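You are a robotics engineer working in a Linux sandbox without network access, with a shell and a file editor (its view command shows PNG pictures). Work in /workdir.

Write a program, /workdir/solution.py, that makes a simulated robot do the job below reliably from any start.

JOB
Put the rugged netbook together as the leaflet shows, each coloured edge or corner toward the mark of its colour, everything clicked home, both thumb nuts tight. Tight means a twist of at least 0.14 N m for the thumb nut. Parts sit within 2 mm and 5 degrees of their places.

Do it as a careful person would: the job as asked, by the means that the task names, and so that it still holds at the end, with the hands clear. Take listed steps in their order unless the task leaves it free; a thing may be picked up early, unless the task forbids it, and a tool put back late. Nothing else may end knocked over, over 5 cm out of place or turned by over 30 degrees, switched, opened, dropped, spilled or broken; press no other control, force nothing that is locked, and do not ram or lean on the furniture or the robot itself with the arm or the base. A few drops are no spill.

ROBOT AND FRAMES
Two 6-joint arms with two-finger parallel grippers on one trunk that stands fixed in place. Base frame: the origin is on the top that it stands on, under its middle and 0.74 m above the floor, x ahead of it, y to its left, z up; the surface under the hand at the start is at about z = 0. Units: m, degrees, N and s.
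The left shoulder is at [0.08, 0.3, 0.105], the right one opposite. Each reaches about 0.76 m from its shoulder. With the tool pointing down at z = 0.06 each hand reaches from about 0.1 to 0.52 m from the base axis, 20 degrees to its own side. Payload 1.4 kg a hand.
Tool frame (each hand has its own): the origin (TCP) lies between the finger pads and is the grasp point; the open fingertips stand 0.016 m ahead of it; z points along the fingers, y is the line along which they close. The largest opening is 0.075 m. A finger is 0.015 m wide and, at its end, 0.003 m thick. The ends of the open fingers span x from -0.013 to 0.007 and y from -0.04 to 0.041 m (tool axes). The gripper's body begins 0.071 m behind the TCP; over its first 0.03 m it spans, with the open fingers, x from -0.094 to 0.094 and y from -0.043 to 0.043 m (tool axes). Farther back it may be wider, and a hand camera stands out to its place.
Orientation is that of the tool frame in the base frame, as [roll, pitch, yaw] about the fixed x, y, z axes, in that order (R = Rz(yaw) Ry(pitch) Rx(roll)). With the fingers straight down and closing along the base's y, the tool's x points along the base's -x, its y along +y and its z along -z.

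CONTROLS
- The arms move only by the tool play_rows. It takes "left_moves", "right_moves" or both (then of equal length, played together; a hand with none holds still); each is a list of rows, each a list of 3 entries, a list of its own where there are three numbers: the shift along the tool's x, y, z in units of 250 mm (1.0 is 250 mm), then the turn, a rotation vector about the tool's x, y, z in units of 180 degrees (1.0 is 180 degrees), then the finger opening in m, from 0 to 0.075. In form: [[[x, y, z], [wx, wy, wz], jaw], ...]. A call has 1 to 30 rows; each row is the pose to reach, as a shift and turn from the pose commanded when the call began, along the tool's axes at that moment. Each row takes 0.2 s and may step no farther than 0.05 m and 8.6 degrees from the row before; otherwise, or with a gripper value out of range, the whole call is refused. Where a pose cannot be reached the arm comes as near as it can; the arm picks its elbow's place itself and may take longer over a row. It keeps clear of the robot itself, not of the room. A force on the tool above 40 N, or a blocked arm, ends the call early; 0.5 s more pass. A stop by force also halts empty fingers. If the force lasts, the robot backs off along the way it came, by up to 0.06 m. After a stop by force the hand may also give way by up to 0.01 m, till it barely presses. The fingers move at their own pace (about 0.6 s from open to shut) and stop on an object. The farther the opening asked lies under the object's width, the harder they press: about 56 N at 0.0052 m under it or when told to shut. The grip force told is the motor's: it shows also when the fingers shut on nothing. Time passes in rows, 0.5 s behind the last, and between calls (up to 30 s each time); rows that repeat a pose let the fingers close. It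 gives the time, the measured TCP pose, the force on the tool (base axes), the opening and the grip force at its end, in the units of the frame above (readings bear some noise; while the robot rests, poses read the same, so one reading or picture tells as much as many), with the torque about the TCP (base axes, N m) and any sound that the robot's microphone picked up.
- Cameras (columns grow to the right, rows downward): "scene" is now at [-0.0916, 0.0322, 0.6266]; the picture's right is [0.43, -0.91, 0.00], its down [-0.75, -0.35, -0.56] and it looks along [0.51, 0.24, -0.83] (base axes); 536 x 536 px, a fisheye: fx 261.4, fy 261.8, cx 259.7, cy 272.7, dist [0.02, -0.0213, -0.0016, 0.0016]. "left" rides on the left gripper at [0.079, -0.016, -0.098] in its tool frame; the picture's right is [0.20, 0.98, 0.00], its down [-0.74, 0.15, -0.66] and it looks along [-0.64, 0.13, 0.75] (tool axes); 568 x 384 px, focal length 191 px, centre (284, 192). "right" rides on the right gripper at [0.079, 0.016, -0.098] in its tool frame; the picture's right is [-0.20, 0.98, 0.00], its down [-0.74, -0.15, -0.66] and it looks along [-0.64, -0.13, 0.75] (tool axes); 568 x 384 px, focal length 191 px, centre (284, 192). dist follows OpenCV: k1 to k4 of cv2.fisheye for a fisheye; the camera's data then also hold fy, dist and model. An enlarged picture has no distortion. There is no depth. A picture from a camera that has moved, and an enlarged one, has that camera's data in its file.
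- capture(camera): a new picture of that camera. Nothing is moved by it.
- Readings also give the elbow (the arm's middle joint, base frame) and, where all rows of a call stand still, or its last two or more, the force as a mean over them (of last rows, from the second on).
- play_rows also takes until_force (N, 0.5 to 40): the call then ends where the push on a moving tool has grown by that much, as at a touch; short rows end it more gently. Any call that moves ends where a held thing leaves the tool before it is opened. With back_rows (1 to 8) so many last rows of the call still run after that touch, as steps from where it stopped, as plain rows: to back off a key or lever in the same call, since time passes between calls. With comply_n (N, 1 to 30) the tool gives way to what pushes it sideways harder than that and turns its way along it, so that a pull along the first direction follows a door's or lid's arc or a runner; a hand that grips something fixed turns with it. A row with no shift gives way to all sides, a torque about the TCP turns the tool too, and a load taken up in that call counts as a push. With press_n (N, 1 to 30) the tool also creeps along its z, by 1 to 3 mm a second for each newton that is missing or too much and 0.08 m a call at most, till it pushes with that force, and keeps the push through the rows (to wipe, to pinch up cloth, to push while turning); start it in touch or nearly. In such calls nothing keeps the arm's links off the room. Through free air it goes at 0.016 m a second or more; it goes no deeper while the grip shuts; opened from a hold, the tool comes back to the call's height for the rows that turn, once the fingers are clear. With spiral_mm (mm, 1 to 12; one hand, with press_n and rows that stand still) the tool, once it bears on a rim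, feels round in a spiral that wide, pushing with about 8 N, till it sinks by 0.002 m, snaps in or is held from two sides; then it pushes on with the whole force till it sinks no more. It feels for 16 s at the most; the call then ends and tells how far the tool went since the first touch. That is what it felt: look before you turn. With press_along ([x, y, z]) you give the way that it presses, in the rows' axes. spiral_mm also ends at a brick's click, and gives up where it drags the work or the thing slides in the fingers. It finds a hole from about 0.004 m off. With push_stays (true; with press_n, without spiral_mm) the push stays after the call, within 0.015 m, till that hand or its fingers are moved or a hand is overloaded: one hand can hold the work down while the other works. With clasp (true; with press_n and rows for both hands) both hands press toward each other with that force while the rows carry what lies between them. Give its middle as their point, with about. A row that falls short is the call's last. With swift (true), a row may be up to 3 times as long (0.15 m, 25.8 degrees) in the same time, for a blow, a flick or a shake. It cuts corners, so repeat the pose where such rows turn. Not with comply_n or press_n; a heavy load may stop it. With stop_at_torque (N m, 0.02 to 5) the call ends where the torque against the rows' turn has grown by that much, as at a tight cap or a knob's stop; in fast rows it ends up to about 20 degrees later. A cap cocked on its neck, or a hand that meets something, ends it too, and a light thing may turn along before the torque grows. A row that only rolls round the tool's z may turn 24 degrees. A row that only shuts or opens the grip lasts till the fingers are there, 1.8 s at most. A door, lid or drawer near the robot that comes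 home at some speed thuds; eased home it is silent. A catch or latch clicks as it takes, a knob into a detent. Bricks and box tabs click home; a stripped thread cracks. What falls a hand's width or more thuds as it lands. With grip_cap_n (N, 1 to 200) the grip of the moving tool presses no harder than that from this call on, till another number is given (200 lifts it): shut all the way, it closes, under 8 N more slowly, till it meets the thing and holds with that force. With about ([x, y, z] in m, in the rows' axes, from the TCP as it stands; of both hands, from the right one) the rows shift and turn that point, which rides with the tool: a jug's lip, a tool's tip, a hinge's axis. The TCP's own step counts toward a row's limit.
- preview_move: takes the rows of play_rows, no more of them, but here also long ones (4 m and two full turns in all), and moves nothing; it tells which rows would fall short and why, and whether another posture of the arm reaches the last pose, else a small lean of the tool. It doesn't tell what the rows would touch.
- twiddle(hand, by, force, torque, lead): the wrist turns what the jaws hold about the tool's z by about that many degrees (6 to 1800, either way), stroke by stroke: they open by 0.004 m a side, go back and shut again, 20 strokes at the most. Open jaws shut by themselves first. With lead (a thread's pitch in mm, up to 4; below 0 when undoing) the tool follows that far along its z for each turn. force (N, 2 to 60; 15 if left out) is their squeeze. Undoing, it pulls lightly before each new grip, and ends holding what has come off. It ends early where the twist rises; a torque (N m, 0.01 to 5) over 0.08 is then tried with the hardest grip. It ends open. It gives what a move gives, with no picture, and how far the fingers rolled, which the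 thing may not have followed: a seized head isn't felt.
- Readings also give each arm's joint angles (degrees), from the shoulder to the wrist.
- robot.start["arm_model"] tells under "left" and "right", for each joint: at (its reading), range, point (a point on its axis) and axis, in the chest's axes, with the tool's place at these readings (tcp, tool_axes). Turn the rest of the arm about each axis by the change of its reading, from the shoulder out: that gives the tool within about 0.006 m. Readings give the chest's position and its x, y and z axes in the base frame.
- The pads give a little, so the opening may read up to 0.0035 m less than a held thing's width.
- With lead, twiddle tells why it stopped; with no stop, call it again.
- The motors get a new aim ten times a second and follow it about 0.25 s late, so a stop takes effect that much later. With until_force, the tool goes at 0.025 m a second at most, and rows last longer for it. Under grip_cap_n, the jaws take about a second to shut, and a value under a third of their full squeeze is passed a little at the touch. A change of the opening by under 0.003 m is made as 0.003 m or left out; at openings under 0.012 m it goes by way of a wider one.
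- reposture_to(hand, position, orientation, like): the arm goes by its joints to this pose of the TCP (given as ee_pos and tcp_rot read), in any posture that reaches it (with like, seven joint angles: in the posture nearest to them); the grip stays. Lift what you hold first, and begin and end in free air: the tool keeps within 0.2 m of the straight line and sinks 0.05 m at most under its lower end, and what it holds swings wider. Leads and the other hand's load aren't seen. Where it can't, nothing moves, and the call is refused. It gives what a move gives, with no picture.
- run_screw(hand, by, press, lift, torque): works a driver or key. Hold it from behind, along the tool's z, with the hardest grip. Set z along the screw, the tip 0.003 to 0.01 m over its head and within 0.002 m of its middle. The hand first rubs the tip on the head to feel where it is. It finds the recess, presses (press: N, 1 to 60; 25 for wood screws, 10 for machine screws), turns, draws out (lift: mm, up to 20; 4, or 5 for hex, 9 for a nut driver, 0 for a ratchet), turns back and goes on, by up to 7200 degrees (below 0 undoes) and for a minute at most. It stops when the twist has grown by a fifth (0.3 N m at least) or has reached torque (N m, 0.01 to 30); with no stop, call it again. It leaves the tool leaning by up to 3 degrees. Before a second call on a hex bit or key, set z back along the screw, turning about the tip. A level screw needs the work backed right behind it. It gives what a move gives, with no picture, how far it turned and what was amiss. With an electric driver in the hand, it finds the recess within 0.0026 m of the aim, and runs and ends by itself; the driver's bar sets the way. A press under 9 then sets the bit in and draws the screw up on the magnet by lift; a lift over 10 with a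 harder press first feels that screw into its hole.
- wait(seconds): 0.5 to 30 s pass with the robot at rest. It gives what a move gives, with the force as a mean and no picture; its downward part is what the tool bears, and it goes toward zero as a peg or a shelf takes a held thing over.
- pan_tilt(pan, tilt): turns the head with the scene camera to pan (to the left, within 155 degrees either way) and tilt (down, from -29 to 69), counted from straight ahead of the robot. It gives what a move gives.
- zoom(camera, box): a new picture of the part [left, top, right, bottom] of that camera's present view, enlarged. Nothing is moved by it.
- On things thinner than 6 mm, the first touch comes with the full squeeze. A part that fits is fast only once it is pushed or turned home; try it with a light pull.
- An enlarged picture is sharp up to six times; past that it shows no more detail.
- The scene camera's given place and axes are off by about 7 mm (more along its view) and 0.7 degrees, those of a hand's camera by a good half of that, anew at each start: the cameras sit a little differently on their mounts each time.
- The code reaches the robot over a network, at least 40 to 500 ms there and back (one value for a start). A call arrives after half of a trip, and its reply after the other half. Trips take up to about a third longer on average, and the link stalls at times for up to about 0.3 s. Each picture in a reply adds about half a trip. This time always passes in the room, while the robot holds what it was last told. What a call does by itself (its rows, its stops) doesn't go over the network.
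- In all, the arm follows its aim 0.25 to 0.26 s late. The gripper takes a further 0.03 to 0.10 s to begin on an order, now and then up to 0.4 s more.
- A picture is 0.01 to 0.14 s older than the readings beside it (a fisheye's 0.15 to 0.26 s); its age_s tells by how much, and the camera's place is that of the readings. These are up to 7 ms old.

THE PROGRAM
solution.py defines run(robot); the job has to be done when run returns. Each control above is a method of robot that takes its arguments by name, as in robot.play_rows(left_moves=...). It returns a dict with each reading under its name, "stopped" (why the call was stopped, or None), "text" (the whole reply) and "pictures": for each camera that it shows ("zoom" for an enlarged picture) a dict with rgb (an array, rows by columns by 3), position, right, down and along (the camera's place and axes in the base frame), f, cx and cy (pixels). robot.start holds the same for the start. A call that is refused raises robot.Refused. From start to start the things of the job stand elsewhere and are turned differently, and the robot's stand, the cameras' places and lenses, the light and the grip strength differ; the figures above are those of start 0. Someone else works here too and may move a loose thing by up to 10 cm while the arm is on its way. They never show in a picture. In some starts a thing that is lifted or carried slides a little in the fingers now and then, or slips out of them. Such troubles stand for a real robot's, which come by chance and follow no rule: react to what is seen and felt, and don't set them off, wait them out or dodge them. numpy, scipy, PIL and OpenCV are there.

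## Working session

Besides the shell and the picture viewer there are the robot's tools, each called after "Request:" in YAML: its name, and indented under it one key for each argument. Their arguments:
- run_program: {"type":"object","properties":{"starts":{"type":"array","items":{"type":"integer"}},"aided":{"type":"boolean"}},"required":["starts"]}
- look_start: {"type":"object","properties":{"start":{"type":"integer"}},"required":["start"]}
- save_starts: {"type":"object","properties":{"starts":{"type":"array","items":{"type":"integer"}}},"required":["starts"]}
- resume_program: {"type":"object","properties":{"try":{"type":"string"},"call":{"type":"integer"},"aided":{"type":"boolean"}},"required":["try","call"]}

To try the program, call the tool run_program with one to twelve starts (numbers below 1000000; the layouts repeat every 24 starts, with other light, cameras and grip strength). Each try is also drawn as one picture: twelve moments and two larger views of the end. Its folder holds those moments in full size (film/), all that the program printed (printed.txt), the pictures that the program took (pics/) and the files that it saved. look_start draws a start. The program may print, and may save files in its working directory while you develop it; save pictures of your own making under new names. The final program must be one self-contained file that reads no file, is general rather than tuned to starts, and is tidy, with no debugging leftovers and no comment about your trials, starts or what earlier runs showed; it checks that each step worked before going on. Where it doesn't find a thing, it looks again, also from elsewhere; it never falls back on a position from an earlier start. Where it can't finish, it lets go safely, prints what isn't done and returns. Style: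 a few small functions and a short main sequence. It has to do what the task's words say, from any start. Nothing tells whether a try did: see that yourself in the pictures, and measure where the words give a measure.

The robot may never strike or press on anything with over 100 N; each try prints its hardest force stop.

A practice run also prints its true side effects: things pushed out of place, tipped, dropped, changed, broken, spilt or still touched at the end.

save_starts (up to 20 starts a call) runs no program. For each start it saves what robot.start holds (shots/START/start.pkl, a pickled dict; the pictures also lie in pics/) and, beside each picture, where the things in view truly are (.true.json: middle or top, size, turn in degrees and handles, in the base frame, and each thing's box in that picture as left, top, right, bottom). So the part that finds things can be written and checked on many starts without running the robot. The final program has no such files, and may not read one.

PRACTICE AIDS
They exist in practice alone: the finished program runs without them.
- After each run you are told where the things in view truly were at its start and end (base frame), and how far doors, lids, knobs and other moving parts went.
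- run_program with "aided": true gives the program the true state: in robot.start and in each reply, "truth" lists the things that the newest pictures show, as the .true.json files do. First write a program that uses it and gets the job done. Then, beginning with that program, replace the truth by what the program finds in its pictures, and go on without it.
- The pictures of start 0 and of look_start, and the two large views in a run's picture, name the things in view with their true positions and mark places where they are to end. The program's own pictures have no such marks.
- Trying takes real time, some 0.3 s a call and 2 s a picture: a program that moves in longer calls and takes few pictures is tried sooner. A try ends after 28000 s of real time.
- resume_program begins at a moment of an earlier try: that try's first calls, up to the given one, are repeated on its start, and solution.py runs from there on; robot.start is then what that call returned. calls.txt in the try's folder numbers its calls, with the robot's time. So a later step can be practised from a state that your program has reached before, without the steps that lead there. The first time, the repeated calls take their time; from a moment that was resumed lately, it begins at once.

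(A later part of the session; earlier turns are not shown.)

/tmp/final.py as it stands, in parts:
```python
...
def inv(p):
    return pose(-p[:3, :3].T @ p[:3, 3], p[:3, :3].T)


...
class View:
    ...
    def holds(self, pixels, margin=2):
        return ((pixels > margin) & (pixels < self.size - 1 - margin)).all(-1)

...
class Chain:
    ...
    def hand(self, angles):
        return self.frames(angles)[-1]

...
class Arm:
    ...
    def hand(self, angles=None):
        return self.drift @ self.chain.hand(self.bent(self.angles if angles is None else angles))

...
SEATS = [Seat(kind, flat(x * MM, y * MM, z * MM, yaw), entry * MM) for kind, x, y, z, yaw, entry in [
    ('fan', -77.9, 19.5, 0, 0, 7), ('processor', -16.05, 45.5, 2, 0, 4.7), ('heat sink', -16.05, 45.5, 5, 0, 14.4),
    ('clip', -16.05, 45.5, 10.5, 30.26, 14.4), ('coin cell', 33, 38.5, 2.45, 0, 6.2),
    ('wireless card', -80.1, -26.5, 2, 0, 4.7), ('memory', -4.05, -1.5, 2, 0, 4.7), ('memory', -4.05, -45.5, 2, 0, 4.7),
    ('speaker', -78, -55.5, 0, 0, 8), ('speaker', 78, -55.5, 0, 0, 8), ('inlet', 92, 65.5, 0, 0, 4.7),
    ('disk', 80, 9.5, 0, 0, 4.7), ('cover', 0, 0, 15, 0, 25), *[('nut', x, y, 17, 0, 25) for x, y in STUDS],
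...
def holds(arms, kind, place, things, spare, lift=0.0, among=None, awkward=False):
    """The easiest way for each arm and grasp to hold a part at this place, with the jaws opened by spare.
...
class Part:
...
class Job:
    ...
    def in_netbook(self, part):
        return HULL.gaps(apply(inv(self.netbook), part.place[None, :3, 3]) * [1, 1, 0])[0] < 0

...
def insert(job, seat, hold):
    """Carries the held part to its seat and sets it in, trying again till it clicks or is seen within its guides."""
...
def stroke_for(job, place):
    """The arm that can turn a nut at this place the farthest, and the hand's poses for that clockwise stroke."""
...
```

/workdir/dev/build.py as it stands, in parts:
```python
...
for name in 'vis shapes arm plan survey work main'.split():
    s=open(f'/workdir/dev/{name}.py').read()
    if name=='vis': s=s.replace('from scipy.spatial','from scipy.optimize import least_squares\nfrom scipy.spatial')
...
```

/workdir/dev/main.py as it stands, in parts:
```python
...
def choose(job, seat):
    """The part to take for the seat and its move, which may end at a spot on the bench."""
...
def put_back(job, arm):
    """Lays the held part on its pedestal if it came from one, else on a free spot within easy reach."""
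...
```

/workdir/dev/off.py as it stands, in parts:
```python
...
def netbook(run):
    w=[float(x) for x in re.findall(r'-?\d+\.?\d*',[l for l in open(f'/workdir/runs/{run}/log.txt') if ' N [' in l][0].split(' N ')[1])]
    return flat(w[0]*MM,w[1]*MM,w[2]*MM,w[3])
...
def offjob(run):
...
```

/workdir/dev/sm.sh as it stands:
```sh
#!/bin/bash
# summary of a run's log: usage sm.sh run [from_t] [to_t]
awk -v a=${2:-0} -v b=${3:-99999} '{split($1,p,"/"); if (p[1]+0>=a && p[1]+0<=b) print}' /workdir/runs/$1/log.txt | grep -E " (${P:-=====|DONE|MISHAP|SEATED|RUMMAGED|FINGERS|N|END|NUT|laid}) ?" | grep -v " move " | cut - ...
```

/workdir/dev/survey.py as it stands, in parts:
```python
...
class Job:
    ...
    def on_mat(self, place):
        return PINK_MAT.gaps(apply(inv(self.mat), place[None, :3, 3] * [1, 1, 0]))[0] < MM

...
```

```bash
cd /workdir/dev; cat > /tmp/t1.py <<'EOF'
import sys; sys.path.insert(0,'/workdir/dev')
from off import *
job,V=offjob('028_start12')
seat=SEATS[0]; t=time.time()
for k in range(4):
    part,(s,a,b)=choose(job,seat); print(s,a.key,b.key,a.strain,b.strain,job.in_netbook(Part('fan',b.hand@inv(b.grasp))),time.time()-t); job.tried+=[a] if k%2 else [b]
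print([(p.kind,job.on_mat(p.place)) for p in job.loose])
arm=a.arm; arm.held,arm.hold,arm.grasp=part,a,a.grasp
import main
main.lay_down=lambda job,arm,hand: print('lay',hand[:3,3])
put_back(job,arm); print(time.time()-t); arm.held=None
arm,hands=stroke_for(job,job.netbook@SEATS[13].place); print(len(hands),[len(p) for p in np.array_split(hands[1:],len(hands)//4)])
EOF
python3 /tmp/t1.py; python3 build.py final /tmp/final.py; python3 build.py logged /workdir/solution.py; wc -l ../runs/028_start10/calls.txt; ls ../runs/028_start10/pics/*.png | wc -l
nohup sh -c 'for i in $(seq 1 12); do sleep 300; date; top -b -n 2 -d 5 | tail -n +1 | awk "/^top/{n++} n==2" | head -14; done' > /workdir/tmp/top.txt 2>&1 &
```

```text
4.43628817793822 ('left', np.int64(230)) ('left', np.int64(230)) 1.80964162488768 2.6266465530505396 True 0.3595421314239502
6.44392382334948 ('left', np.int64(45)) ('left', np.int64(45)) 1.473387629070367 4.970536194279113 True 0.7404601573944092
12.43628817793822 ('left', np.int64(230)) ('left', np.int64(230)) 3.3096416248876803 9.12664655305054 True 2.1410889625549316
14.443923823349479 ('left', np.int64(45)) ('left', np.int64(45)) 7.973387629070367 6.470536194279113 True 3.544822931289673
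[('nut', np.False_), ('coin cell', np.True_), ('nut', np.False_), ('speaker', np.False_), ('foot', np.False_), ('foot', np.False_), ('fan', np.False_), ('clip', np.True_), ('foot', np.False_), ('foot', np.False_), ('speaker', np.False_), ('battery', np.False_), ('processor', np.True_), ('memory', np.True_), ('memory', np.True_), ('wireless card', np.True_), ('disk', np.False_), ('inlet', np.False_), ('cover', np.False_), ('heat sink', np.False_)]
lay [0.43 0.28 0.  ]
4.53032660484314
35 [5, 5, 4, 4, 4, 4, 4, 4]
1818 lines; longest 132
1894 lines; longest 155
1550 ../runs/028_start10/calls.txt
218
```

Request:
run_program:
  starts: [20,21,22,23]

```text
start 20: the program ran to its end; ended at 3635 s after 1477 calls; force stops 0; side effects: none; picture: runs/029_start20/film.png
truly, at the start (base frame, m): processor middle [0.132, -0.006, 0.014], turned -1.0 degrees; blower fan middle [0.435, 0.325, 0.006], turned -82.0 degrees; copper heat sink middle [0.576, -0.123, 0.003], turned -85.0 degrees; slim disk middle [0.438, 0.231, 0.005], turned -16.0 degrees; charging inlet middle [0.516, 0.453, 0.006], turned 12.0 degrees; speaker middle [0.451, 0.111, 0.006], turned -59.0 degrees; speaker middle [0.432, -0.008, 0.006], turned 118.0 degrees; service cover middle [0.118, 0.528, 0.006], turned -179.0 degrees; spring clip middle [0.143, -0.191, 0.014], turned -31.0 degrees; blue memory board middle [0.198, -0.027, 0.014], turned -91.0 degrees; blue memory board middle [0.196, -0.132, 0.014], turned -91.0 degrees; wireless card middle [0.13, -0.076, 0.014], turned -91.0 degrees; coin cell middle [0.129, -0.136, 0.014], turned -91.0 degrees; thumb nut middle [0.37, -0.245, 0.005], turned 40.0 degrees; thumb nut middle [0.404, -0.125, 0.005], turned 91.0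 degrees; netbook battery middle [0.379, 0.51, 0.01], turned -90.0 degrees
truly, at the end (base frame, m): service cover middle [0.332, 0.215, 0.044], turned -72.0 degrees; netbook battery middle [0.436, 0.251, 0.03], turned -71.0 degrees; rubber foot middle [0.488, 0.124, 0.045], turned -144.0 degrees; rubber foot middle [0.314, 0.064, 0.045], turned 67.0 degrees; rugged netbook middle [0.357, 0.224, 0.025], turned -71.0 degrees
the right hand doesn't settle
the left arm was stopped: stopped in row 13 (left hand): the held thing left the tool; the commanded pose is now the measured one
no cover is seen
the left arm was stopped: stopped in row 10 (left hand): the held thing left the tool; the commanded pose is now the measured one
the left hand doesn't settle
no way is found to bring the foot to its seat
solution.py:1258: RuntimeWarning: invalid value encountered in arccos
  log('rummage', kind, height, float(alike), share, place[:3, 3] * 1e3, yaw_of(place), np.degrees(np.arccos(place[2, 2])))

start 21: the program ran to its end; ended at 3527 s after 1638 calls; force stops 0; side effects: none; picture: runs/029_start21/film.png
truly, at the start (base frame, m): processor middle [0.182, -0.216, 0.014], turned 5.0 degrees; blower fan middle [0.493, 0.13, 0.006], turned 168.0 degrees; copper heat sink middle [0.38, -0.359, 0.007], turned -109.0 degrees; slim disk middle [0.492, 0.004, 0.005], turned -6.0 degrees; charging inlet middle [0.501, -0.065, 0.006], turned -98.0 degrees; speaker middle [0.552, -0.253, 0.006], turned 6.0 degrees; speaker middle [0.564, -0.366, 0.006], turned 2.0 degrees; service cover middle [0.232, 0.315, 0.006], turned 83.0 degrees; blue memory board middle [0.251, -0.23, 0.014], turned -85.0 degrees; blue memory board middle [0.26, -0.335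, 0.014], turned -85.0 degrees; wireless card middle [0.188, -0.286, 0.014], turned -85.0 degrees; thumb nut middle [0.445, -0.196, 0.005], turned 28.0 degrees; thumb nut middle [0.393, -0.464, 0.005], turned 85.0 degrees; netbook battery middle [0.412, 0.307, 0.01], turned -100.0 degrees; rubber foot middle [0.512, 0.299, 0.007], turned 140.0 degrees; rubber foot middle [0.487, 0.257, 0.007], turned 128.0 degrees
truly, at the end (base frame, m): service cover middle [0.282, 0.011, 0.044], turned -94.0 degrees; thumb nut middle [0.212, -0.02, 0.045], turned 31.0 degrees; netbook battery middle [0.391, 0.005, 0.03], turned -93.0 degrees; rubber foot middle [0.225, 0.153, 0.045], turned -158.0 degrees; rubber foot middle [0.391, -0.132, 0.045], turned 15.0 degrees; rubber foot middle [0.208, -0.121, 0.045], turned 155.0 degrees
the right arm was stopped: right hand out of reach, approached as far as the arm can
the right arm was stopped: right hand out of reach, approached as far as the arm can
the right arm was stopped: right hand out of reach, approached as far as the arm can
the right arm was stopped: right hand out of reach, approached as far as the arm can
the right arm was stopped: right hand out of reach, approached as far as the arm can
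the right arm was stopped: right hand out of reach, approached as far as the arm can
the memory doesn't go into its seat
the netbook isn't seen where it stood
the left arm was stopped: stopped in row 6 (left hand): the held thing left the tool; the commanded pose is now the measured one
the battery doesn't lie in its seat
the right arm was stopped: stopped in row 5 (right hand): the held thing left the tool; the commanded pose is now the measured one
the fingers didn't close on the battery as they should
no way is found to bring the battery to its seat
the netbook isn't seen where it stood

start 22: the program ran to its end; ended at 3789 s after 1527 calls; force stops 0; side effects: none; picture: runs/029_start22/film.png
truly, at the start (base frame, m): processor middle [0.237, -0.051, 0.014], turned 0.0 degrees; blower fan middle [0.497, 0.337, 0.006], turned -91.0 degrees; copper heat sink middle [0.612, -0.233, 0.003], turned -93.0 degrees; slim disk middle [0.479, 0.176, 0.005], turned -153.0 degrees; charging inlet middle [0.463, -0.172, 0.006], turned 137.0 degrees; speaker middle [0.462, 0.002, 0.006], turned -95.0 degrees; speaker middle [0.501, -0.071, 0.006], turned -70.0 degrees; service cover middle [0.202, 0.51, 0.006], turned 89.0 degrees; spring clip middle [0.251, -0.236, 0.014], turned -30.0 degrees; blue memory board middle [0.304, -0.071, 0.014], turned -90.0 degrees; blue memory board middle [0.303, -0.176, 0.014], turned -90.0 degrees; wireless card middle [0.237, -0.121, 0.014], turned -90.0 degrees; thumb nut middle [0.158, -0.245, 0.005], turned 39.0 degrees; thumb nut middle [0.519, -0.265, 0.005], turned -31.0 degrees; netbook battery middle [0.411, 0.444, 0.01], turned -89.0 degrees; rubber foot middle [0.344, 0.544, 0.007], turned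 -107.0 degrees
truly, at the end (base frame, m): service cover middle [0.29, 0.15, 0.044], turned -90.0 degrees; thumb nut middle [0.221, 0.114, 0.046], turned -60.0 degrees; thumb nut middle [0.358, 0.114, 0.045], turned -172.0 degrees; netbook battery middle [0.399, 0.15, 0.03], turned -90.0 degrees; rubber foot middle [0.223, 0.287, 0.045], turned 120.0 degrees; rubber foot middle [0.407, 0.013, 0.045], turned 106.0 degrees; rubber foot middle [0.223, 0.013, 0.045], turned 126.0 degrees; rugged netbook middle [0.315, 0.15, 0.025], turned -90.0 degrees
the fingers didn't close on the heat sink as they should
the speaker isn't seen where it was put
no way is found to bring the speaker to its seat
no way is found to bring the speaker to its seat
no way is found to bring the speaker to its seat
no way is found to bring the speaker to its seat
no way is found to bring the speaker to its seat
no way is found to bring the speaker to its seat
no way is found to bring the speaker to its seat
GAVEUP speaker
the right arm was stopped: right hand out of reach, approached as far as the arm can
the nut isn't on its stud

start 23: the program ran to its end; ended at 2761 s after 1323 calls; force stops 0; side effects: none; picture: runs/029_start23/film.png
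truly, at the start (base frame, m): processor middle [0.249, -0.069, 0.014], turned -27.0 degrees; blower fan middle [0.475, 0.283, 0.006], turned -79.0 degrees; copper heat sink middle [0.334, -0.286, 0.005], turned -175.0 degrees; slim disk middle [0.484, 0.15, 0.005], turned 7.0 degrees; charging inlet middle [0.449, 0.081, 0.006], turned -30.0 degrees; speaker middle [0.492, 0.023, 0.006], turned -102.0 degrees; speaker middle [0.463, -0.095, 0.006], turned -89.0 degrees; service cover middle [0.246, 0.468, 0.006], turned -72.0 degrees; spring clip middle [0.178, -0.241, 0.014], turned -57.0 degrees; blue memory board middle [0.3, -0.118, 0.014], turned -117.0 degrees; blue memory board middle [0.252, -0.211, 0.014], turned -117.0 degrees; wireless card middle [0.217, -0.132, 0.014], turned -117.0 degrees; coin cell middle [0.19, -0.185, 0.014], turned -117.0 degrees; thumb nut middle [0.54, -0.088, 0.005], turned 42.0 degrees; netbook battery middle [0.432, 0.435, 0.01], turned -92.0 degrees; rugged netbook middle [0.314, 0.15, 0.025], turned -90.0 degrees
truly, at the end (base frame, m): service cover middle [0.291, 0.15, 0.044], turned -90.0 degrees; thumb nut middle [0.359, 0.114, 0.045], turned 42.0 degrees; netbook battery middle [0.399, 0.15, 0.03], turned -90.0 degrees; rubber foot middle [0.408, 0.013, 0.045], turned 138.0 degrees; rubber foot middle [0.224, 0.013, 0.045], turned 118.0 degrees; rubber foot middle [0.408, 0.287, 0.045], turned -12.0 degrees
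the fingers didn't close on the heat sink as they should
the fingers didn't close on the heat sink as they should
the fingers didn't close on the heat sink as they should
the clip doesn't lie in its seat
the battery doesn't lie in its seat
the fingers didn't close on the battery as they should
```

```bash
cat /workdir/tmp/top.txt | sed -n 1,32p | cut -c1-120; cd /workdir/dev; for s in 20 21 22 23; do echo == $s; P="MISHAP|GAVEUP|RUMMAGED|END|PREPARED" W=150 ./sm.sh 029_start$s; done
```

```text
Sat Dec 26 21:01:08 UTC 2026
top - 21:01:13 up 12:46,  0 users,  load average: 3.25, 1.56, 1.04
Tasks: 97 total, 4 running, 93 sleep, 0 d-sleep, 0 stopped, 0 zombie
%Cpu(s): 99.3 us,  0.7 sy,  0.0 ni,  0.0 id,  0.0 wa,  0.0 hi,  0.0 si,  0.0 st 
MiB Mem :   3984.7 total,   2961.8 free,    907.6 used,    353.0 buff/cache     
MiB Swap:      0.0 total,      0.0 free,      0.0 used.   3077.1 avail Mem 

  PID USER      PR  NI    VIRT    RES    SHR S  %CPU  %MEM     TIME+ COMMAND
11839 agent     20   0  592764 206172  62380 R  65.7   5.1   0:44.08 python3.13
11848 agent     20   0  591572 205152  62612 R  58.6   5.0   0:39.52 python3.13
11856 agent     20   0  589664 203208  62588 R  55.8   5.0   0:41.58 python3.13
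11864 agent     20   0  546720 160652  62812 S  17.8   3.9   0:43.05 python3.13
  440 root      20   0   48648  32320   5696 S   1.0   0.8   6:42.44 python3.13
  676 root      20   0       0      0      0 I   0.4   0.0   3:58.28 kdamond.0
    1 root      10 -10   72100  18384   9888 S   0.2   0.5   3:01.36 process_a+
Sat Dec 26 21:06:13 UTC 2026
top - 21:06:18 up 12:51,  0 users,  load average: 0.48, 0.87, 0.88
Tasks: 96 total, 2 running, 94 sleep, 0 d-sleep, 0 stopped, 0 zombie
%Cpu(s): 50.7 us,  0.7 sy,  0.0 ni, 48.6 id,  0.0 wa,  0.0 hi,  0.0 si,  0.0 st 
MiB Mem :   3984.7 total,   3060.9 free,    786.3 used,    375.2 buff/cache     
MiB Swap:      0.0 total,      0.0 free,      0.0 used.   3198.5 avail Mem 

  PID USER      PR  NI    VIRT    RES    SHR S  %CPU  %MEM     TIME+ COMMAND
11864 agent     20   0  546720 162452  64280 R  99.8   4.0   1:08.62 python3.13
  440 root      20   0   48648  32320   5696 S   1.2   0.8   6:45.45 python3.13
  676 root      20   0       0      0      0 I   0.6   0.0   4:00.10 kdamond.0
11839 agent     20   0  586912 202124  63824 S   0.6   5.0   1:21.46 python3.13
    1 root      10 -10   72132  18408   9888 S   0.4   0.5   3:02.81 process_a+
11836 agent     20   0   19260  15640   8760 S   0.2   0.4   0:00.86 python3.13
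11845 agent     20   0   19220  15592   8812 S   0.2   0.4   0:00.82 python3.13
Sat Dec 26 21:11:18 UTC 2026
top - 21:11:24 up 12:56,  0 users,  load average: 0.15, 0.45, 0.70
== 20
174/316 PREPARED []
444/833 MISHAP the right hand doesn't settle
1356/2466 MISHAP the left arm was stopped: stopped in row 13 (left hand): the held thing left the tool; the commanded pose is now the measured one
1387/2561 RUMMAGED cover 0.00 [357.77 117.93   0.87] 114.91 1.81
1434/2675 RUMMAGED cover 0.00 [357.92 143.26   2.74] -162.72 9.54
1504/2825 RUMMAGED cover 0.00 [343.27 234.18  -3.11] 116.05 4.19
1552/2934 RUMMAGED cover 0.68 [342.62 375.29  -0.77] -59.24 1.87
1601/3041 RUMMAGED cover 0.00 [348.33  25.98   1.92] 97.98 2.18
1653/3144 RUMMAGED cover 1.00 [265.93 188.6   14.63] -89.81 3.89
1826/3375 MISHAP no cover is seen
1860/3476 RUMMAGED cover 0.91 [354.66 102.61   3.75] 113.14 8.12
1907/3585 RUMMAGED cover 1.16 [284.58 187.82  45.51] -64.53 4.47
2029/3772 MISHAP the left arm was stopped: stopped in row 10 (left hand): the held thing left the tool; the commanded pose is now the measured one
2056/3863 RUMMAGED cover 1.25 [236.3  542.07  14.06] 168.38 4.43
3328/6386 MISHAP the left hand doesn't settle
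3407/6602 MISHAP no way is found to bring the foot to its seat
3431/6624 RUMMAGED foot 1.36 [420.64 160.15  40.78] 0.00 1.92
3635/6921 END
== 21
116/240 PREPARED []
538/1008 MISHAP the right arm was stopped: right hand out of reach, approached as far as the arm can
566/1047 MISHAP the right arm was stopped: right hand out of reach, approached as far as the arm can
752/1362 MISHAP the right arm was stopped: right hand out of reach, approached as far as the arm can
783/1407 MISHAP the right arm was stopped: right hand out of reach, approached as far as the arm can
818/1452 MISHAP the right arm was stopped: right hand out of reach, approached as far as the arm can
855/1505 MISHAP the right arm was stopped: right hand out of reach, approached as far as the arm can
1226/2312 MISHAP the memory doesn't go into its seat
1423/2700 MISHAP the netbook isn't seen where it stood
2694/5531 MISHAP the left arm was stopped: stopped in row 6 (left hand): the held thing left the tool; the commanded pose is now the measured one
2726/5566 MISHAP the battery doesn't lie in its seat
2778/5626 MISHAP the right arm was stopped: stopped in row 5 (right hand): the held thing left the tool; the commanded pose is now the measured one
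2806/5680 RUMMAGED battery 1.29 [408.22   1.8   19.64] -88.55 11.34
2864/5763 MISHAP the fingers didn't close on the battery as they should
2877/5787 MISHAP no way is found to bring the battery to its seat
2901/5832 RUMMAGED battery 1.35 [409.51   3.42  17.4 ] -88.70 0.78
3415/6599 MISHAP the netbook isn't seen where it stood
3527/6728 END
== 22
112/263 PREPARED []
359/645 MISHAP the fingers didn't close on the heat sink as they should
1231/2311 MISHAP the speaker isn't seen where it was put
1261/2369 RUMMAGED speaker 0.94 [235.41  77.37  11.98] 90.56 1.21
1300/2436 RUMMAGED speaker 0.00 [293.57  12.81   4.33] 179.61 3.61
1377/2572 RUMMAGED speaker 0.00 [382.92 347.48   4.04] 98.96 2.48
1418/2653 RUMMAGED speaker 1.11 [402.44 333.66  43.39] 47.27 10.20
1482/2765 RUMMAGED speaker 0.75 [392.88 502.11  14.42] 84.93 4.23
1525/2841 RUMMAGED speaker 0.89 [488.03 424.04  14.74] 53.01 13.24
1598/2976 RUMMAGED speaker 0.00 [383.86 335.52  -1.19] 131.96 1.06
1639/3046 RUMMAGED speaker 1.12 [400.47 331.63  43.08] 47.44 10.05
1690/3139 RUMMAGED speaker 0.93 [374.26 392.65   5.66] 96.51 33.65
1731/3209 RUMMAGED speaker 1.03 [384.19 400.14   6.23] 83.31 6.40
1731/3211 MISHAP no way is found to bring the speaker to its seat
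1780/3293 RUMMAGED speaker 0.96 [361.68 359.38  32.54] 84.88 8.83
1820/3357 RUMMAGED speaker 1.14 [386.87 378.05  -0.55] 52.60 0.27
1820/3359 MISHAP no way is found to bring the speaker to its seat
1868/3443 RUMMAGED speaker 0.85 [378.3  385.61   4.87] 90.79 23.96
1912/3517 RUMMAGED speaker 1.33 [378.14 375.63   5.86] 47.25 24.21
1912/3519 MISHAP no way is found to bring the speaker to its seat
1963/3609 RUMMAGED speaker 0.79 [361.79 393.8   16.68] 90.67 31.96
2008/3685 RUMMAGED speaker 1.13 [384.12 374.76  -0.02] 52.49 0.19
2008/3687 MISHAP no way is found to bring the speaker to its seat
2059/3779 RUMMAGED speaker 0.80 [361.45 391.74  17.23] 91.42 32.91
2102/3860 RUMMAGED speaker 1.13 [386.04 376.74  -0.79] 52.34 0.32
2102/3862 MISHAP no way is found to bring the speaker to its seat
2150/3948 RUMMAGED speaker 0.85 [376.32 382.22   6.82] 99.05 22.42
2193/4022 RUMMAGED speaker 1.12 [386.36 377.3   -0.4 ] 52.69 0.26
2193/4024 MISHAP no way is found to bring the speaker to its seat
2241/4113 RUMMAGED speaker 0.82 [377.87 385.92   5.  ] 95.78 24.23
2284/4192 RUMMAGED speaker 1.14 [386.63 378.08   0.  ] 52.41 0.20
2284/4194 MISHAP no way is found to bring the speaker to its seat
2284/4194 GAVEUP speaker
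2993/5353 MISHAP the right arm was stopped: right hand out of reach, approached as far as the arm can
3077/5454 MISHAP the nut isn't on its stud
3789/6622 END
== 23
107/227 PREPARED []
279/482 MISHAP the fingers didn't close on the heat sink as they should
307/566 RUMMAGED heat sink 1.35 [ 323.3  -315.2     1.05] 174.03 1.04
360/630 MISHAP the fingers didn't close on the heat sink as they should
403/708 MISHAP the fingers didn't close on the heat sink as they should
656/1164 MISHAP the clip doesn't lie in its seat
2301/4838 MISHAP the battery doesn't lie in its seat
2353/4887 MISHAP the fingers didn't close on the battery as they should
2761/5493 END
```

View /workdir/runs/029_start20/film.png

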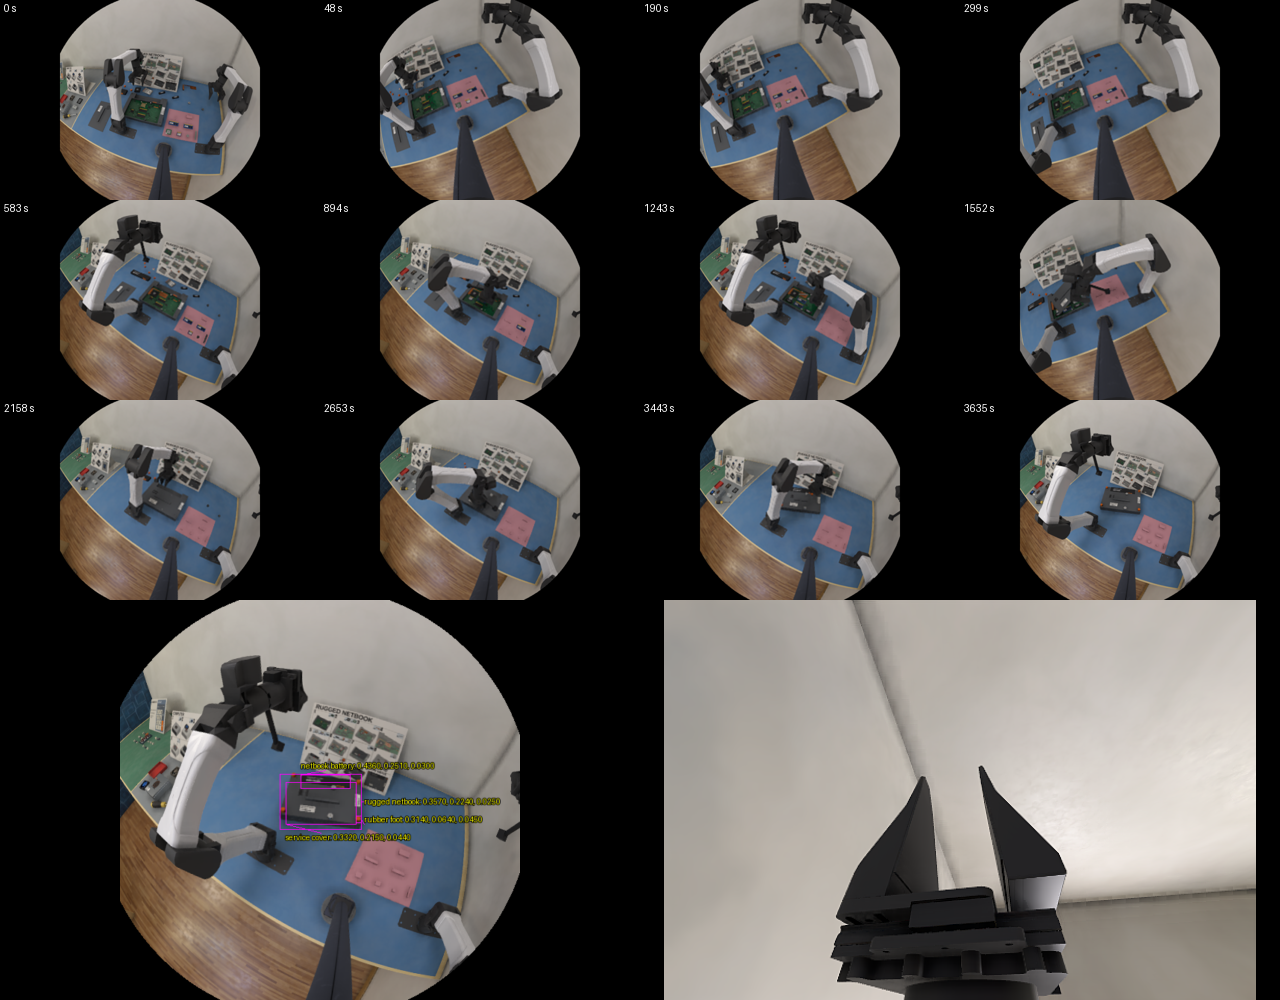

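```bash
cd /workdir/dev; awk '{split($1,p,"/"); if (p[1]+0>=1130 && p[1]+0<=1262) print}' ../runs/029_start22/log.txt | grep -v -E " (move|align|route) " | cut -c1-170; cat mont.py | head -20
```

```text
1130/2120 trim [0.  0.  1.1] -2.07
1131/2122 trim [-0.52  0.73 -2.07] 0.20
1132/2124 gripped [ 1.46  1.12  0.34  0.05 -0.08 -0.27] 55.00 56.00 49.50
1145/2149 register 0.87 [ 0.82 -1.39 -0.27  0.1  -0.13 -0.23]
1145/2149 regauge 0.80 [ 0.    0.89  0.61  1.35  0.   -0.01]
1145/2150 pic 82 held
1148/2157 register 0.85 [ 1.05  0.37  0.14  0.21  0.11 -0.13]
1148/2157 regauge 0.79 [-0.11  0.24 -0.26 -0.31 -0.02  0.04]
1148/2157 pic 83 held
1154/2166 touch 4.33 depth 8.00
1155/2170 sunk -0.83
1155/2171 register 0.88 [-0.03  0.06 -0.45  0.05 -0.04  0.04]
1155/2171 regauge 0.85 [-0.04  0.03  0.02  0.23  0.    0.01]
1155/2172 pic 84 held
1155/2172 misfit [-0.05  0.1  -0.09 -0.58 -0.37  0.04]
1155/2172 SEATED 0 0.12 0.05 8.00
1160/2178 push left 1.97 57.85 90.00
1160/2181 register 0.87 [-0.37 -0.72  1.2  -0.15  0.04 -0.01]
1160/2182 askew 0.79 0.79 [-0.09  0.67 -0.94  1.16 -0.37  0.3 ]
1160/2182 inspect speaker 0.79 [-0.09  0.6  -0.92  0.86 -0.33  0.3 ]
1160/2182 pic 85 inspect
1160/2182 misfit [-0.09  0.6  -0.92  0.86 -0.33  0.3 ]
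1160/2182 CHECK speaker 0.67 -0.73 0.92 True
1160/2183 DONE speaker 11
1160/2183 direct speaker 28 110 7.88
1160/2183 ===== speaker right 56.00 strain 3.40 4.47 lean 20.00
1177/2203 search speaker 0.03 0.94
1177/2203 locate speaker 0.93 [-1.02 -2.45 -3.55  0.85 -0.2  -0.12] [502.37 -56.75  -1.83]
1177/2203 pic 86 locate
1186/2214 gripped [-0.7  -0.78  0.57  0.19  0.14  0.2 ] 55.00 56.00 49.60
1194/2228 register 0.76 [ 0.19  0.58  0.83 -0.44 -0.1  -0.15]
1194/2229 regauge 0.71 [ 0.07  1.3   0.35  0.32 -0.02  0.02]
1194/2229 pic 87 held
1204/2249 register 0.83 [-0.46 -1.13  0.13  0.21 -0.09  0.01]
1204/2249 regauge 0.68 [-0.03  0.98 -0.84 -1.23  0.03 -0.02]
1204/2250 pic 88 held
1222/2284 touch 5.47 depth 8.00
1224/2288 sunk 5.21
1225/2291 pressed 6.00 [-1.32, -2.51, 7.81] False [231.83  78.04  34.14]
1226/2294 eased 5.92
1226/2295 register 0.86 [-0.58 -0.46  0.22  0.04  0.07  0.06]
1226/2296 regauge 0.69 [ 0.02  0.45 -0.29  0.29  0.01 -0.01]
1226/2296 pic 89 held
1226/2296 misfit [-0.16  0.48  5.76 -0.6   0.01 -0.12]
1226/2296 SEATED 0 0.53 5.89 8.00
1231/2305 push right 1.66 28.95 75.00
1231/2308 register 0.85 [ 0.15  0.02  0.54 -0.06  0.05 -0.  ]
1231/2311 askew 0.35 0.44 [ -0.33  -1.74   0.63 -10.04   0.49   0.53]
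1231/2311 inspect speaker 0.35 [-0.22  1.54  0.8  -0.28  0.08 -0.13]
1231/2311 pic 90 inspect
1231/2311 MISHAP the speaker isn't seen where it was put
1249/2335 sight 0.92
1249/2335 netbook [-0.59  0.65  0.    0.    0.   -0.07]
1261/2347 register 0.88 [ 6.59  3.11  2.71  0.36 -1.21  0.47]
1261/2351 askew 0.53 0.88 [ 4.55 -0.41  8.47 29.93  3.59  5.44]
1261/2351 rummage speaker 0 -0.39 0.88 [201.56  85.67   8.47] 90.12 30.13
1261/2356 askew 0.55 0.57 [-0.26  2.53  1.24  7.09 -0.17  2.67]
1261/2357 rummage speaker 0.01 0.66 0.55 [235.41  77.37  11.98] 90.56 1.21
1261/2363 askew 0.50 0.66 [-3.02  9.53 -2.41 14.96  1.48  0.28]
1261/2363 rummage speaker 0.03 0.13 0.66 [205.7   77.37  25.09] 90.46 15.03
1261/2369 askew 0.47 0.52 [-0.91  5.49 -4.36 22.54  1.57  0.12]
1261/2369 rummage speaker 0.04 0.09 0.47 [205.06  92.46  44.48] 91.15 2.18
1261/2369 RUMMAGED speaker 0.94 [235.41  77.37  11.98] 90.56 1.21
1261/2369 pic 91 rummage
import sys,glob
from PIL import Image, ImageDraw
def mont(fs,out,cols=3,rot=False,gain=1.0,scale=1):
    ims=[Image.open(f).convert('RGB') for f in fs]
    if scale!=1: ims=[i.resize((int(i.width*scale),int(i.height*scale)),Image.LANCZOS) for i in ims]
    w=max(i.width for i in ims);h=max(i.height for i in ims)
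    rows=(len(ims)+cols-1)//cols
    M=Image.new('RGB',(w*cols,h*rows))
    for k,(i,f) in enumerate(zip(ims,fs)):
        if rot: i=i.rotate(180)
        if gain!=1: i=i.point(lambda v:min(255,int(255*(v/255)**(1/gain))))
        ImageDraw.Draw(i).text((2,2),f.split('/')[-1],fill=(255,255,0))
        M.paste(i,(w*(k%cols),h*(k//cols)))
    M.save(out)
if __name__=='__main__':
    import argparse
    a=argparse.ArgumentParser(); a.add_argument('fs',nargs='+'); a.add_argument('-o',default='/workdir/tmp/m0.png'); a.add_argument('-c',type=int,default=3); a.add_argument('-r',action='store_true'); a.add_argument('-g',type=float,default=1); a.add_argument('-s',type=float,default=1)
    a=a.parse_args(); mont(a.fs,a.o,a.c,a.r,a.g,a.s)
```

```bash
cd /workdir/dev; O=../runs/029_start22/ov; python3 mont.py $O/08[5789]_* $O/09[01]_* -c 2 -g 1.4 && python3 -c "from PIL import Image; print(Image.open('/workdir/tmp/m0.png').size)"
```

```text
(1136, 1152)
```

View /workdir/tmp/m0.png

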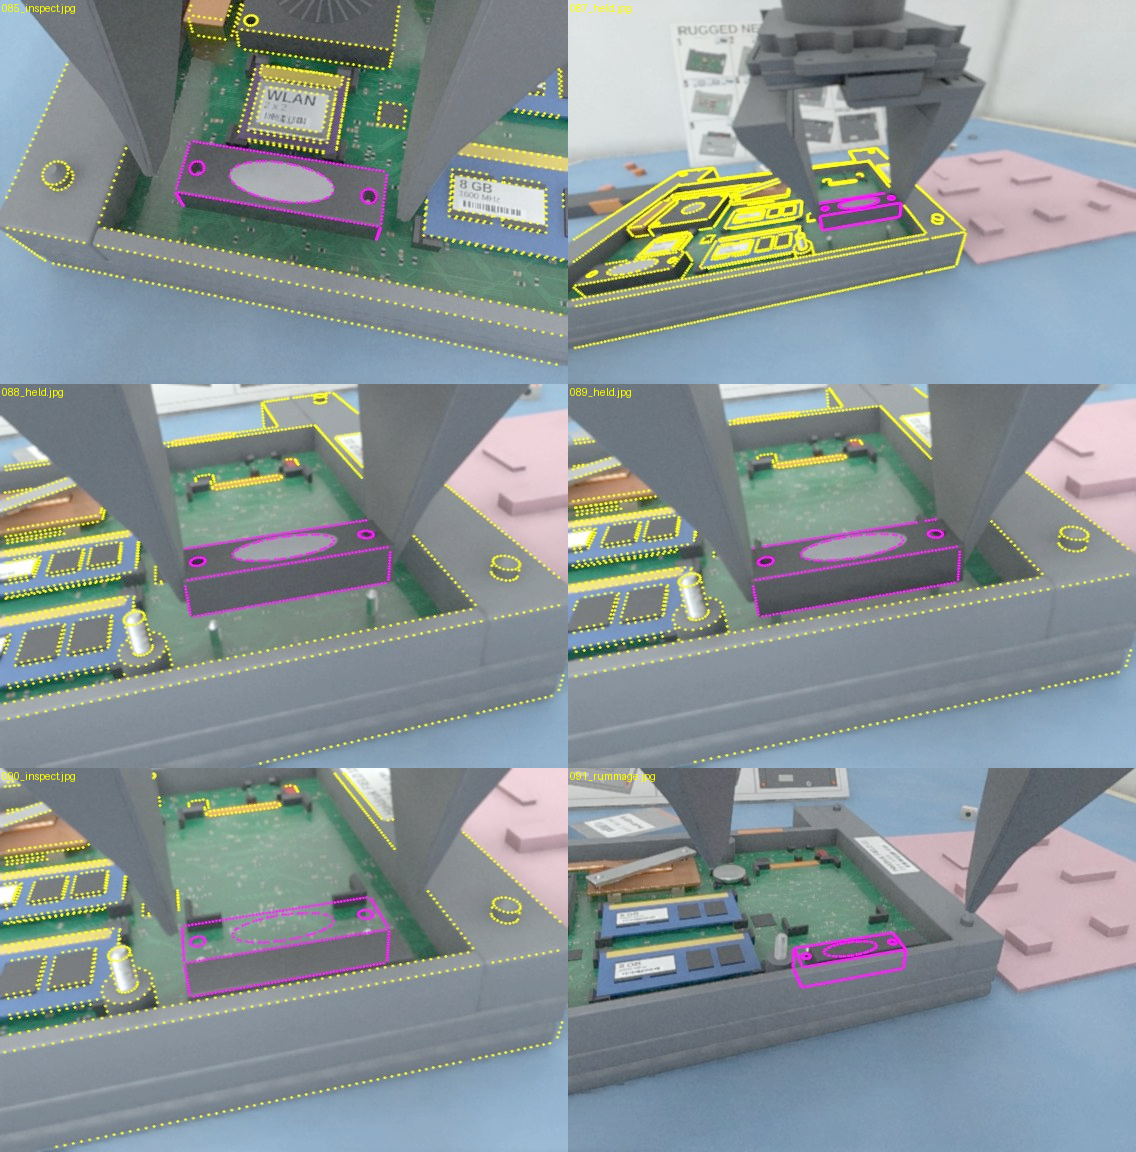

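```bash
cd /workdir/dev; cat ov.sh; P="=====|MISHAP|route|locate|gripped|DONE" W=140 ./sm.sh 029_start21 480 900; grep -h SEATED -B0 ../runs/02[89]_start*/log.txt | wc -l
```

```text
#!/bin/bash
# overview of a run: one line per move
W=110 P="=====|MISHAP|SEATED|RUMMAGED|PREPARED|END|GAVEUP|CHECK|PUSHED" /workdir/dev/sm.sh $1 $2 $3 | awk '{ $1=substr($1,1,index($1,"/")-1); print}' | sed 's/strain//; s/\[.*\]//; s/MISHAP/!!/; s/SEATED/S/; s/CHECK [a-z ]*/C /; s/PUSHED/P/; s/True/+/; s/False/-/; s/\(\.[0-9]\)[0-9]/\1/g; s/  */ /g; s/the \(left\|right\) arm was stopped: //; s/stopped in row [0-9]* ([a-z ]*): //' | cut -c1-60 | paste -sd'|' | sed 's/|\([0-9]*\) =====/\n\1/g; s/|[0-9]* /|/g' | cut -c1-${X:-300}
524/989 DONE clip 16
524/991 ===== coin cell right 20.00 strain 2.78 1.96 lean 10.00
524/991 route 10.39 26
535/1004 locate coin cell 0.87 [-0.32  2.5  -0.73  0.02 -0.05  0.  ] [ 197.45 -343.14   11.27]
535/1004 pic 28 locate
538/1008 MISHAP the right arm was stopped: right hand out of reach, approached as far as the arm can
541/1012 route 9.91 10
549/1030 ===== coin cell right 20.00 strain 9.30 1.95 lean 10.00
558/1037 route 10.23 11
563/1044 locate coin cell 0.87 [-0.05 -0.23  0.54  0.02  0.04  0.  ] [ 197.56 -342.94   11.81]
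563/1044 pic 29 locate
566/1047 MISHAP the right arm was stopped: right hand out of reach, approached as far as the arm can
569/1051 route 7.41 10
576/1070 ===== coin cell right 20.00 strain 11.38 4.92 lean 25.00
586/1076 route 37.40 12
592/1084 locate coin cell 1.00 [-1.28 -0.95 -2.85 -0.    0.03 -0.  ] [ 195.99 -342.71    8.96]
592/1084 pic 30 locate
601/1096 gripped [ 0.98 -0.48  0.8   0.26 -0.89 -0.01] 18.50 20.00 55.30
603/1101 route 25.92 26
638/1181 ===== coin cell left 20.00 strain 3.14 5.88 lean 15.00
638/1181 route 27.60 19
652/1199 route 14.14 20
662/1211 locate coin cell 0.95 [ 2.95  8.23  2.93  0.08 -0.29  0.  ] [125.93 -66.43   3.31]
662/1211 pic 31 locate
664/1214 locate coin cell 0.92 [-0.73  0.74  0.4   0.01 -0.23 -0.  ] [126.94 -66.16   3.7 ]
664/1214 pic 32 locate
678/1232 gripped [ 0.87 -5.48  3.07  0.4  -1.86 -0.24] 18.50 20.00 54.80
680/1238 route 16.63 13
704/1294 route 98.80 14
718/1311 route 105.49 11
736/1342 DONE coin cell 15
736/1345 ===== wireless card right 30.00 strain 3.38 2.49 lean 15.00
736/1345 route 9.34 18
745/1356 locate wireless card 0.86 [-3.66  1.64  1.69 -0.39 -0.11 -0.13] [ 192.77 -282.46   13.69]
745/1356 pic 37 locate
752/1362 MISHAP the right arm was stopped: right hand out of reach, approached as far as the arm can
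755/1366 route 9.72 11
763/1387 ===== wireless card right 30.00 strain 9.71 2.49 lean 15.00
772/1395 route 11.47 11
777/1401 locate wireless card 0.93 [-0.15 -0.34  0.05 -0.33 -0.11 -0.02] [ 192.41 -282.35   13.74]
777/1401 pic 38 locate
783/1407 MISHAP the right arm was stopped: right hand out of reach, approached as far as the arm can
787/1411 route 8.34 11
795/1429 ===== wireless card right 30.00 strain 16.19 2.49 lean 15.00
804/1435 route 11.77 11
809/1442 locate wireless card 0.93 [-0.1   0.23  0.03 -0.24 -0.07  0.17] [ 192.63 -282.22   13.77]
809/1442 pic 39 locate
818/1452 MISHAP the right arm was stopped: right hand out of reach, approached as far as the arm can
822/1456 route 11.08 11
830/1475 ===== wireless card right 30.00 strain 22.64 2.49 lean 15.00
839/1483 route 12.57 11
843/1489 locate wireless card 0.94 [-0.24 -0.18  0.1  -0.22 -0.05  0.  ] [ 192.43 -282.     13.87]
843/1489 pic 40 locate
855/1505 MISHAP the right arm was stopped: right hand out of reach, approached as far as the arm can
859/1509 route 11.26 11
866/1527 ===== wireless card right 30.00 strain 29.13 2.49 lean 15.00
875/1533 route 12.82 11
880/1539 locate wireless card 0.94 [-0.08  0.13  0.05 -0.13  0.02  0.01] [ 192.55 -281.91   13.92]
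880/1539 pic 41 locate
892/1555 gripped [ 1.21  0.85  0.95 -0.09 -0.35 -0.16] 28.80 30.00 54.70
894/1561 route 13.50 24
445
```

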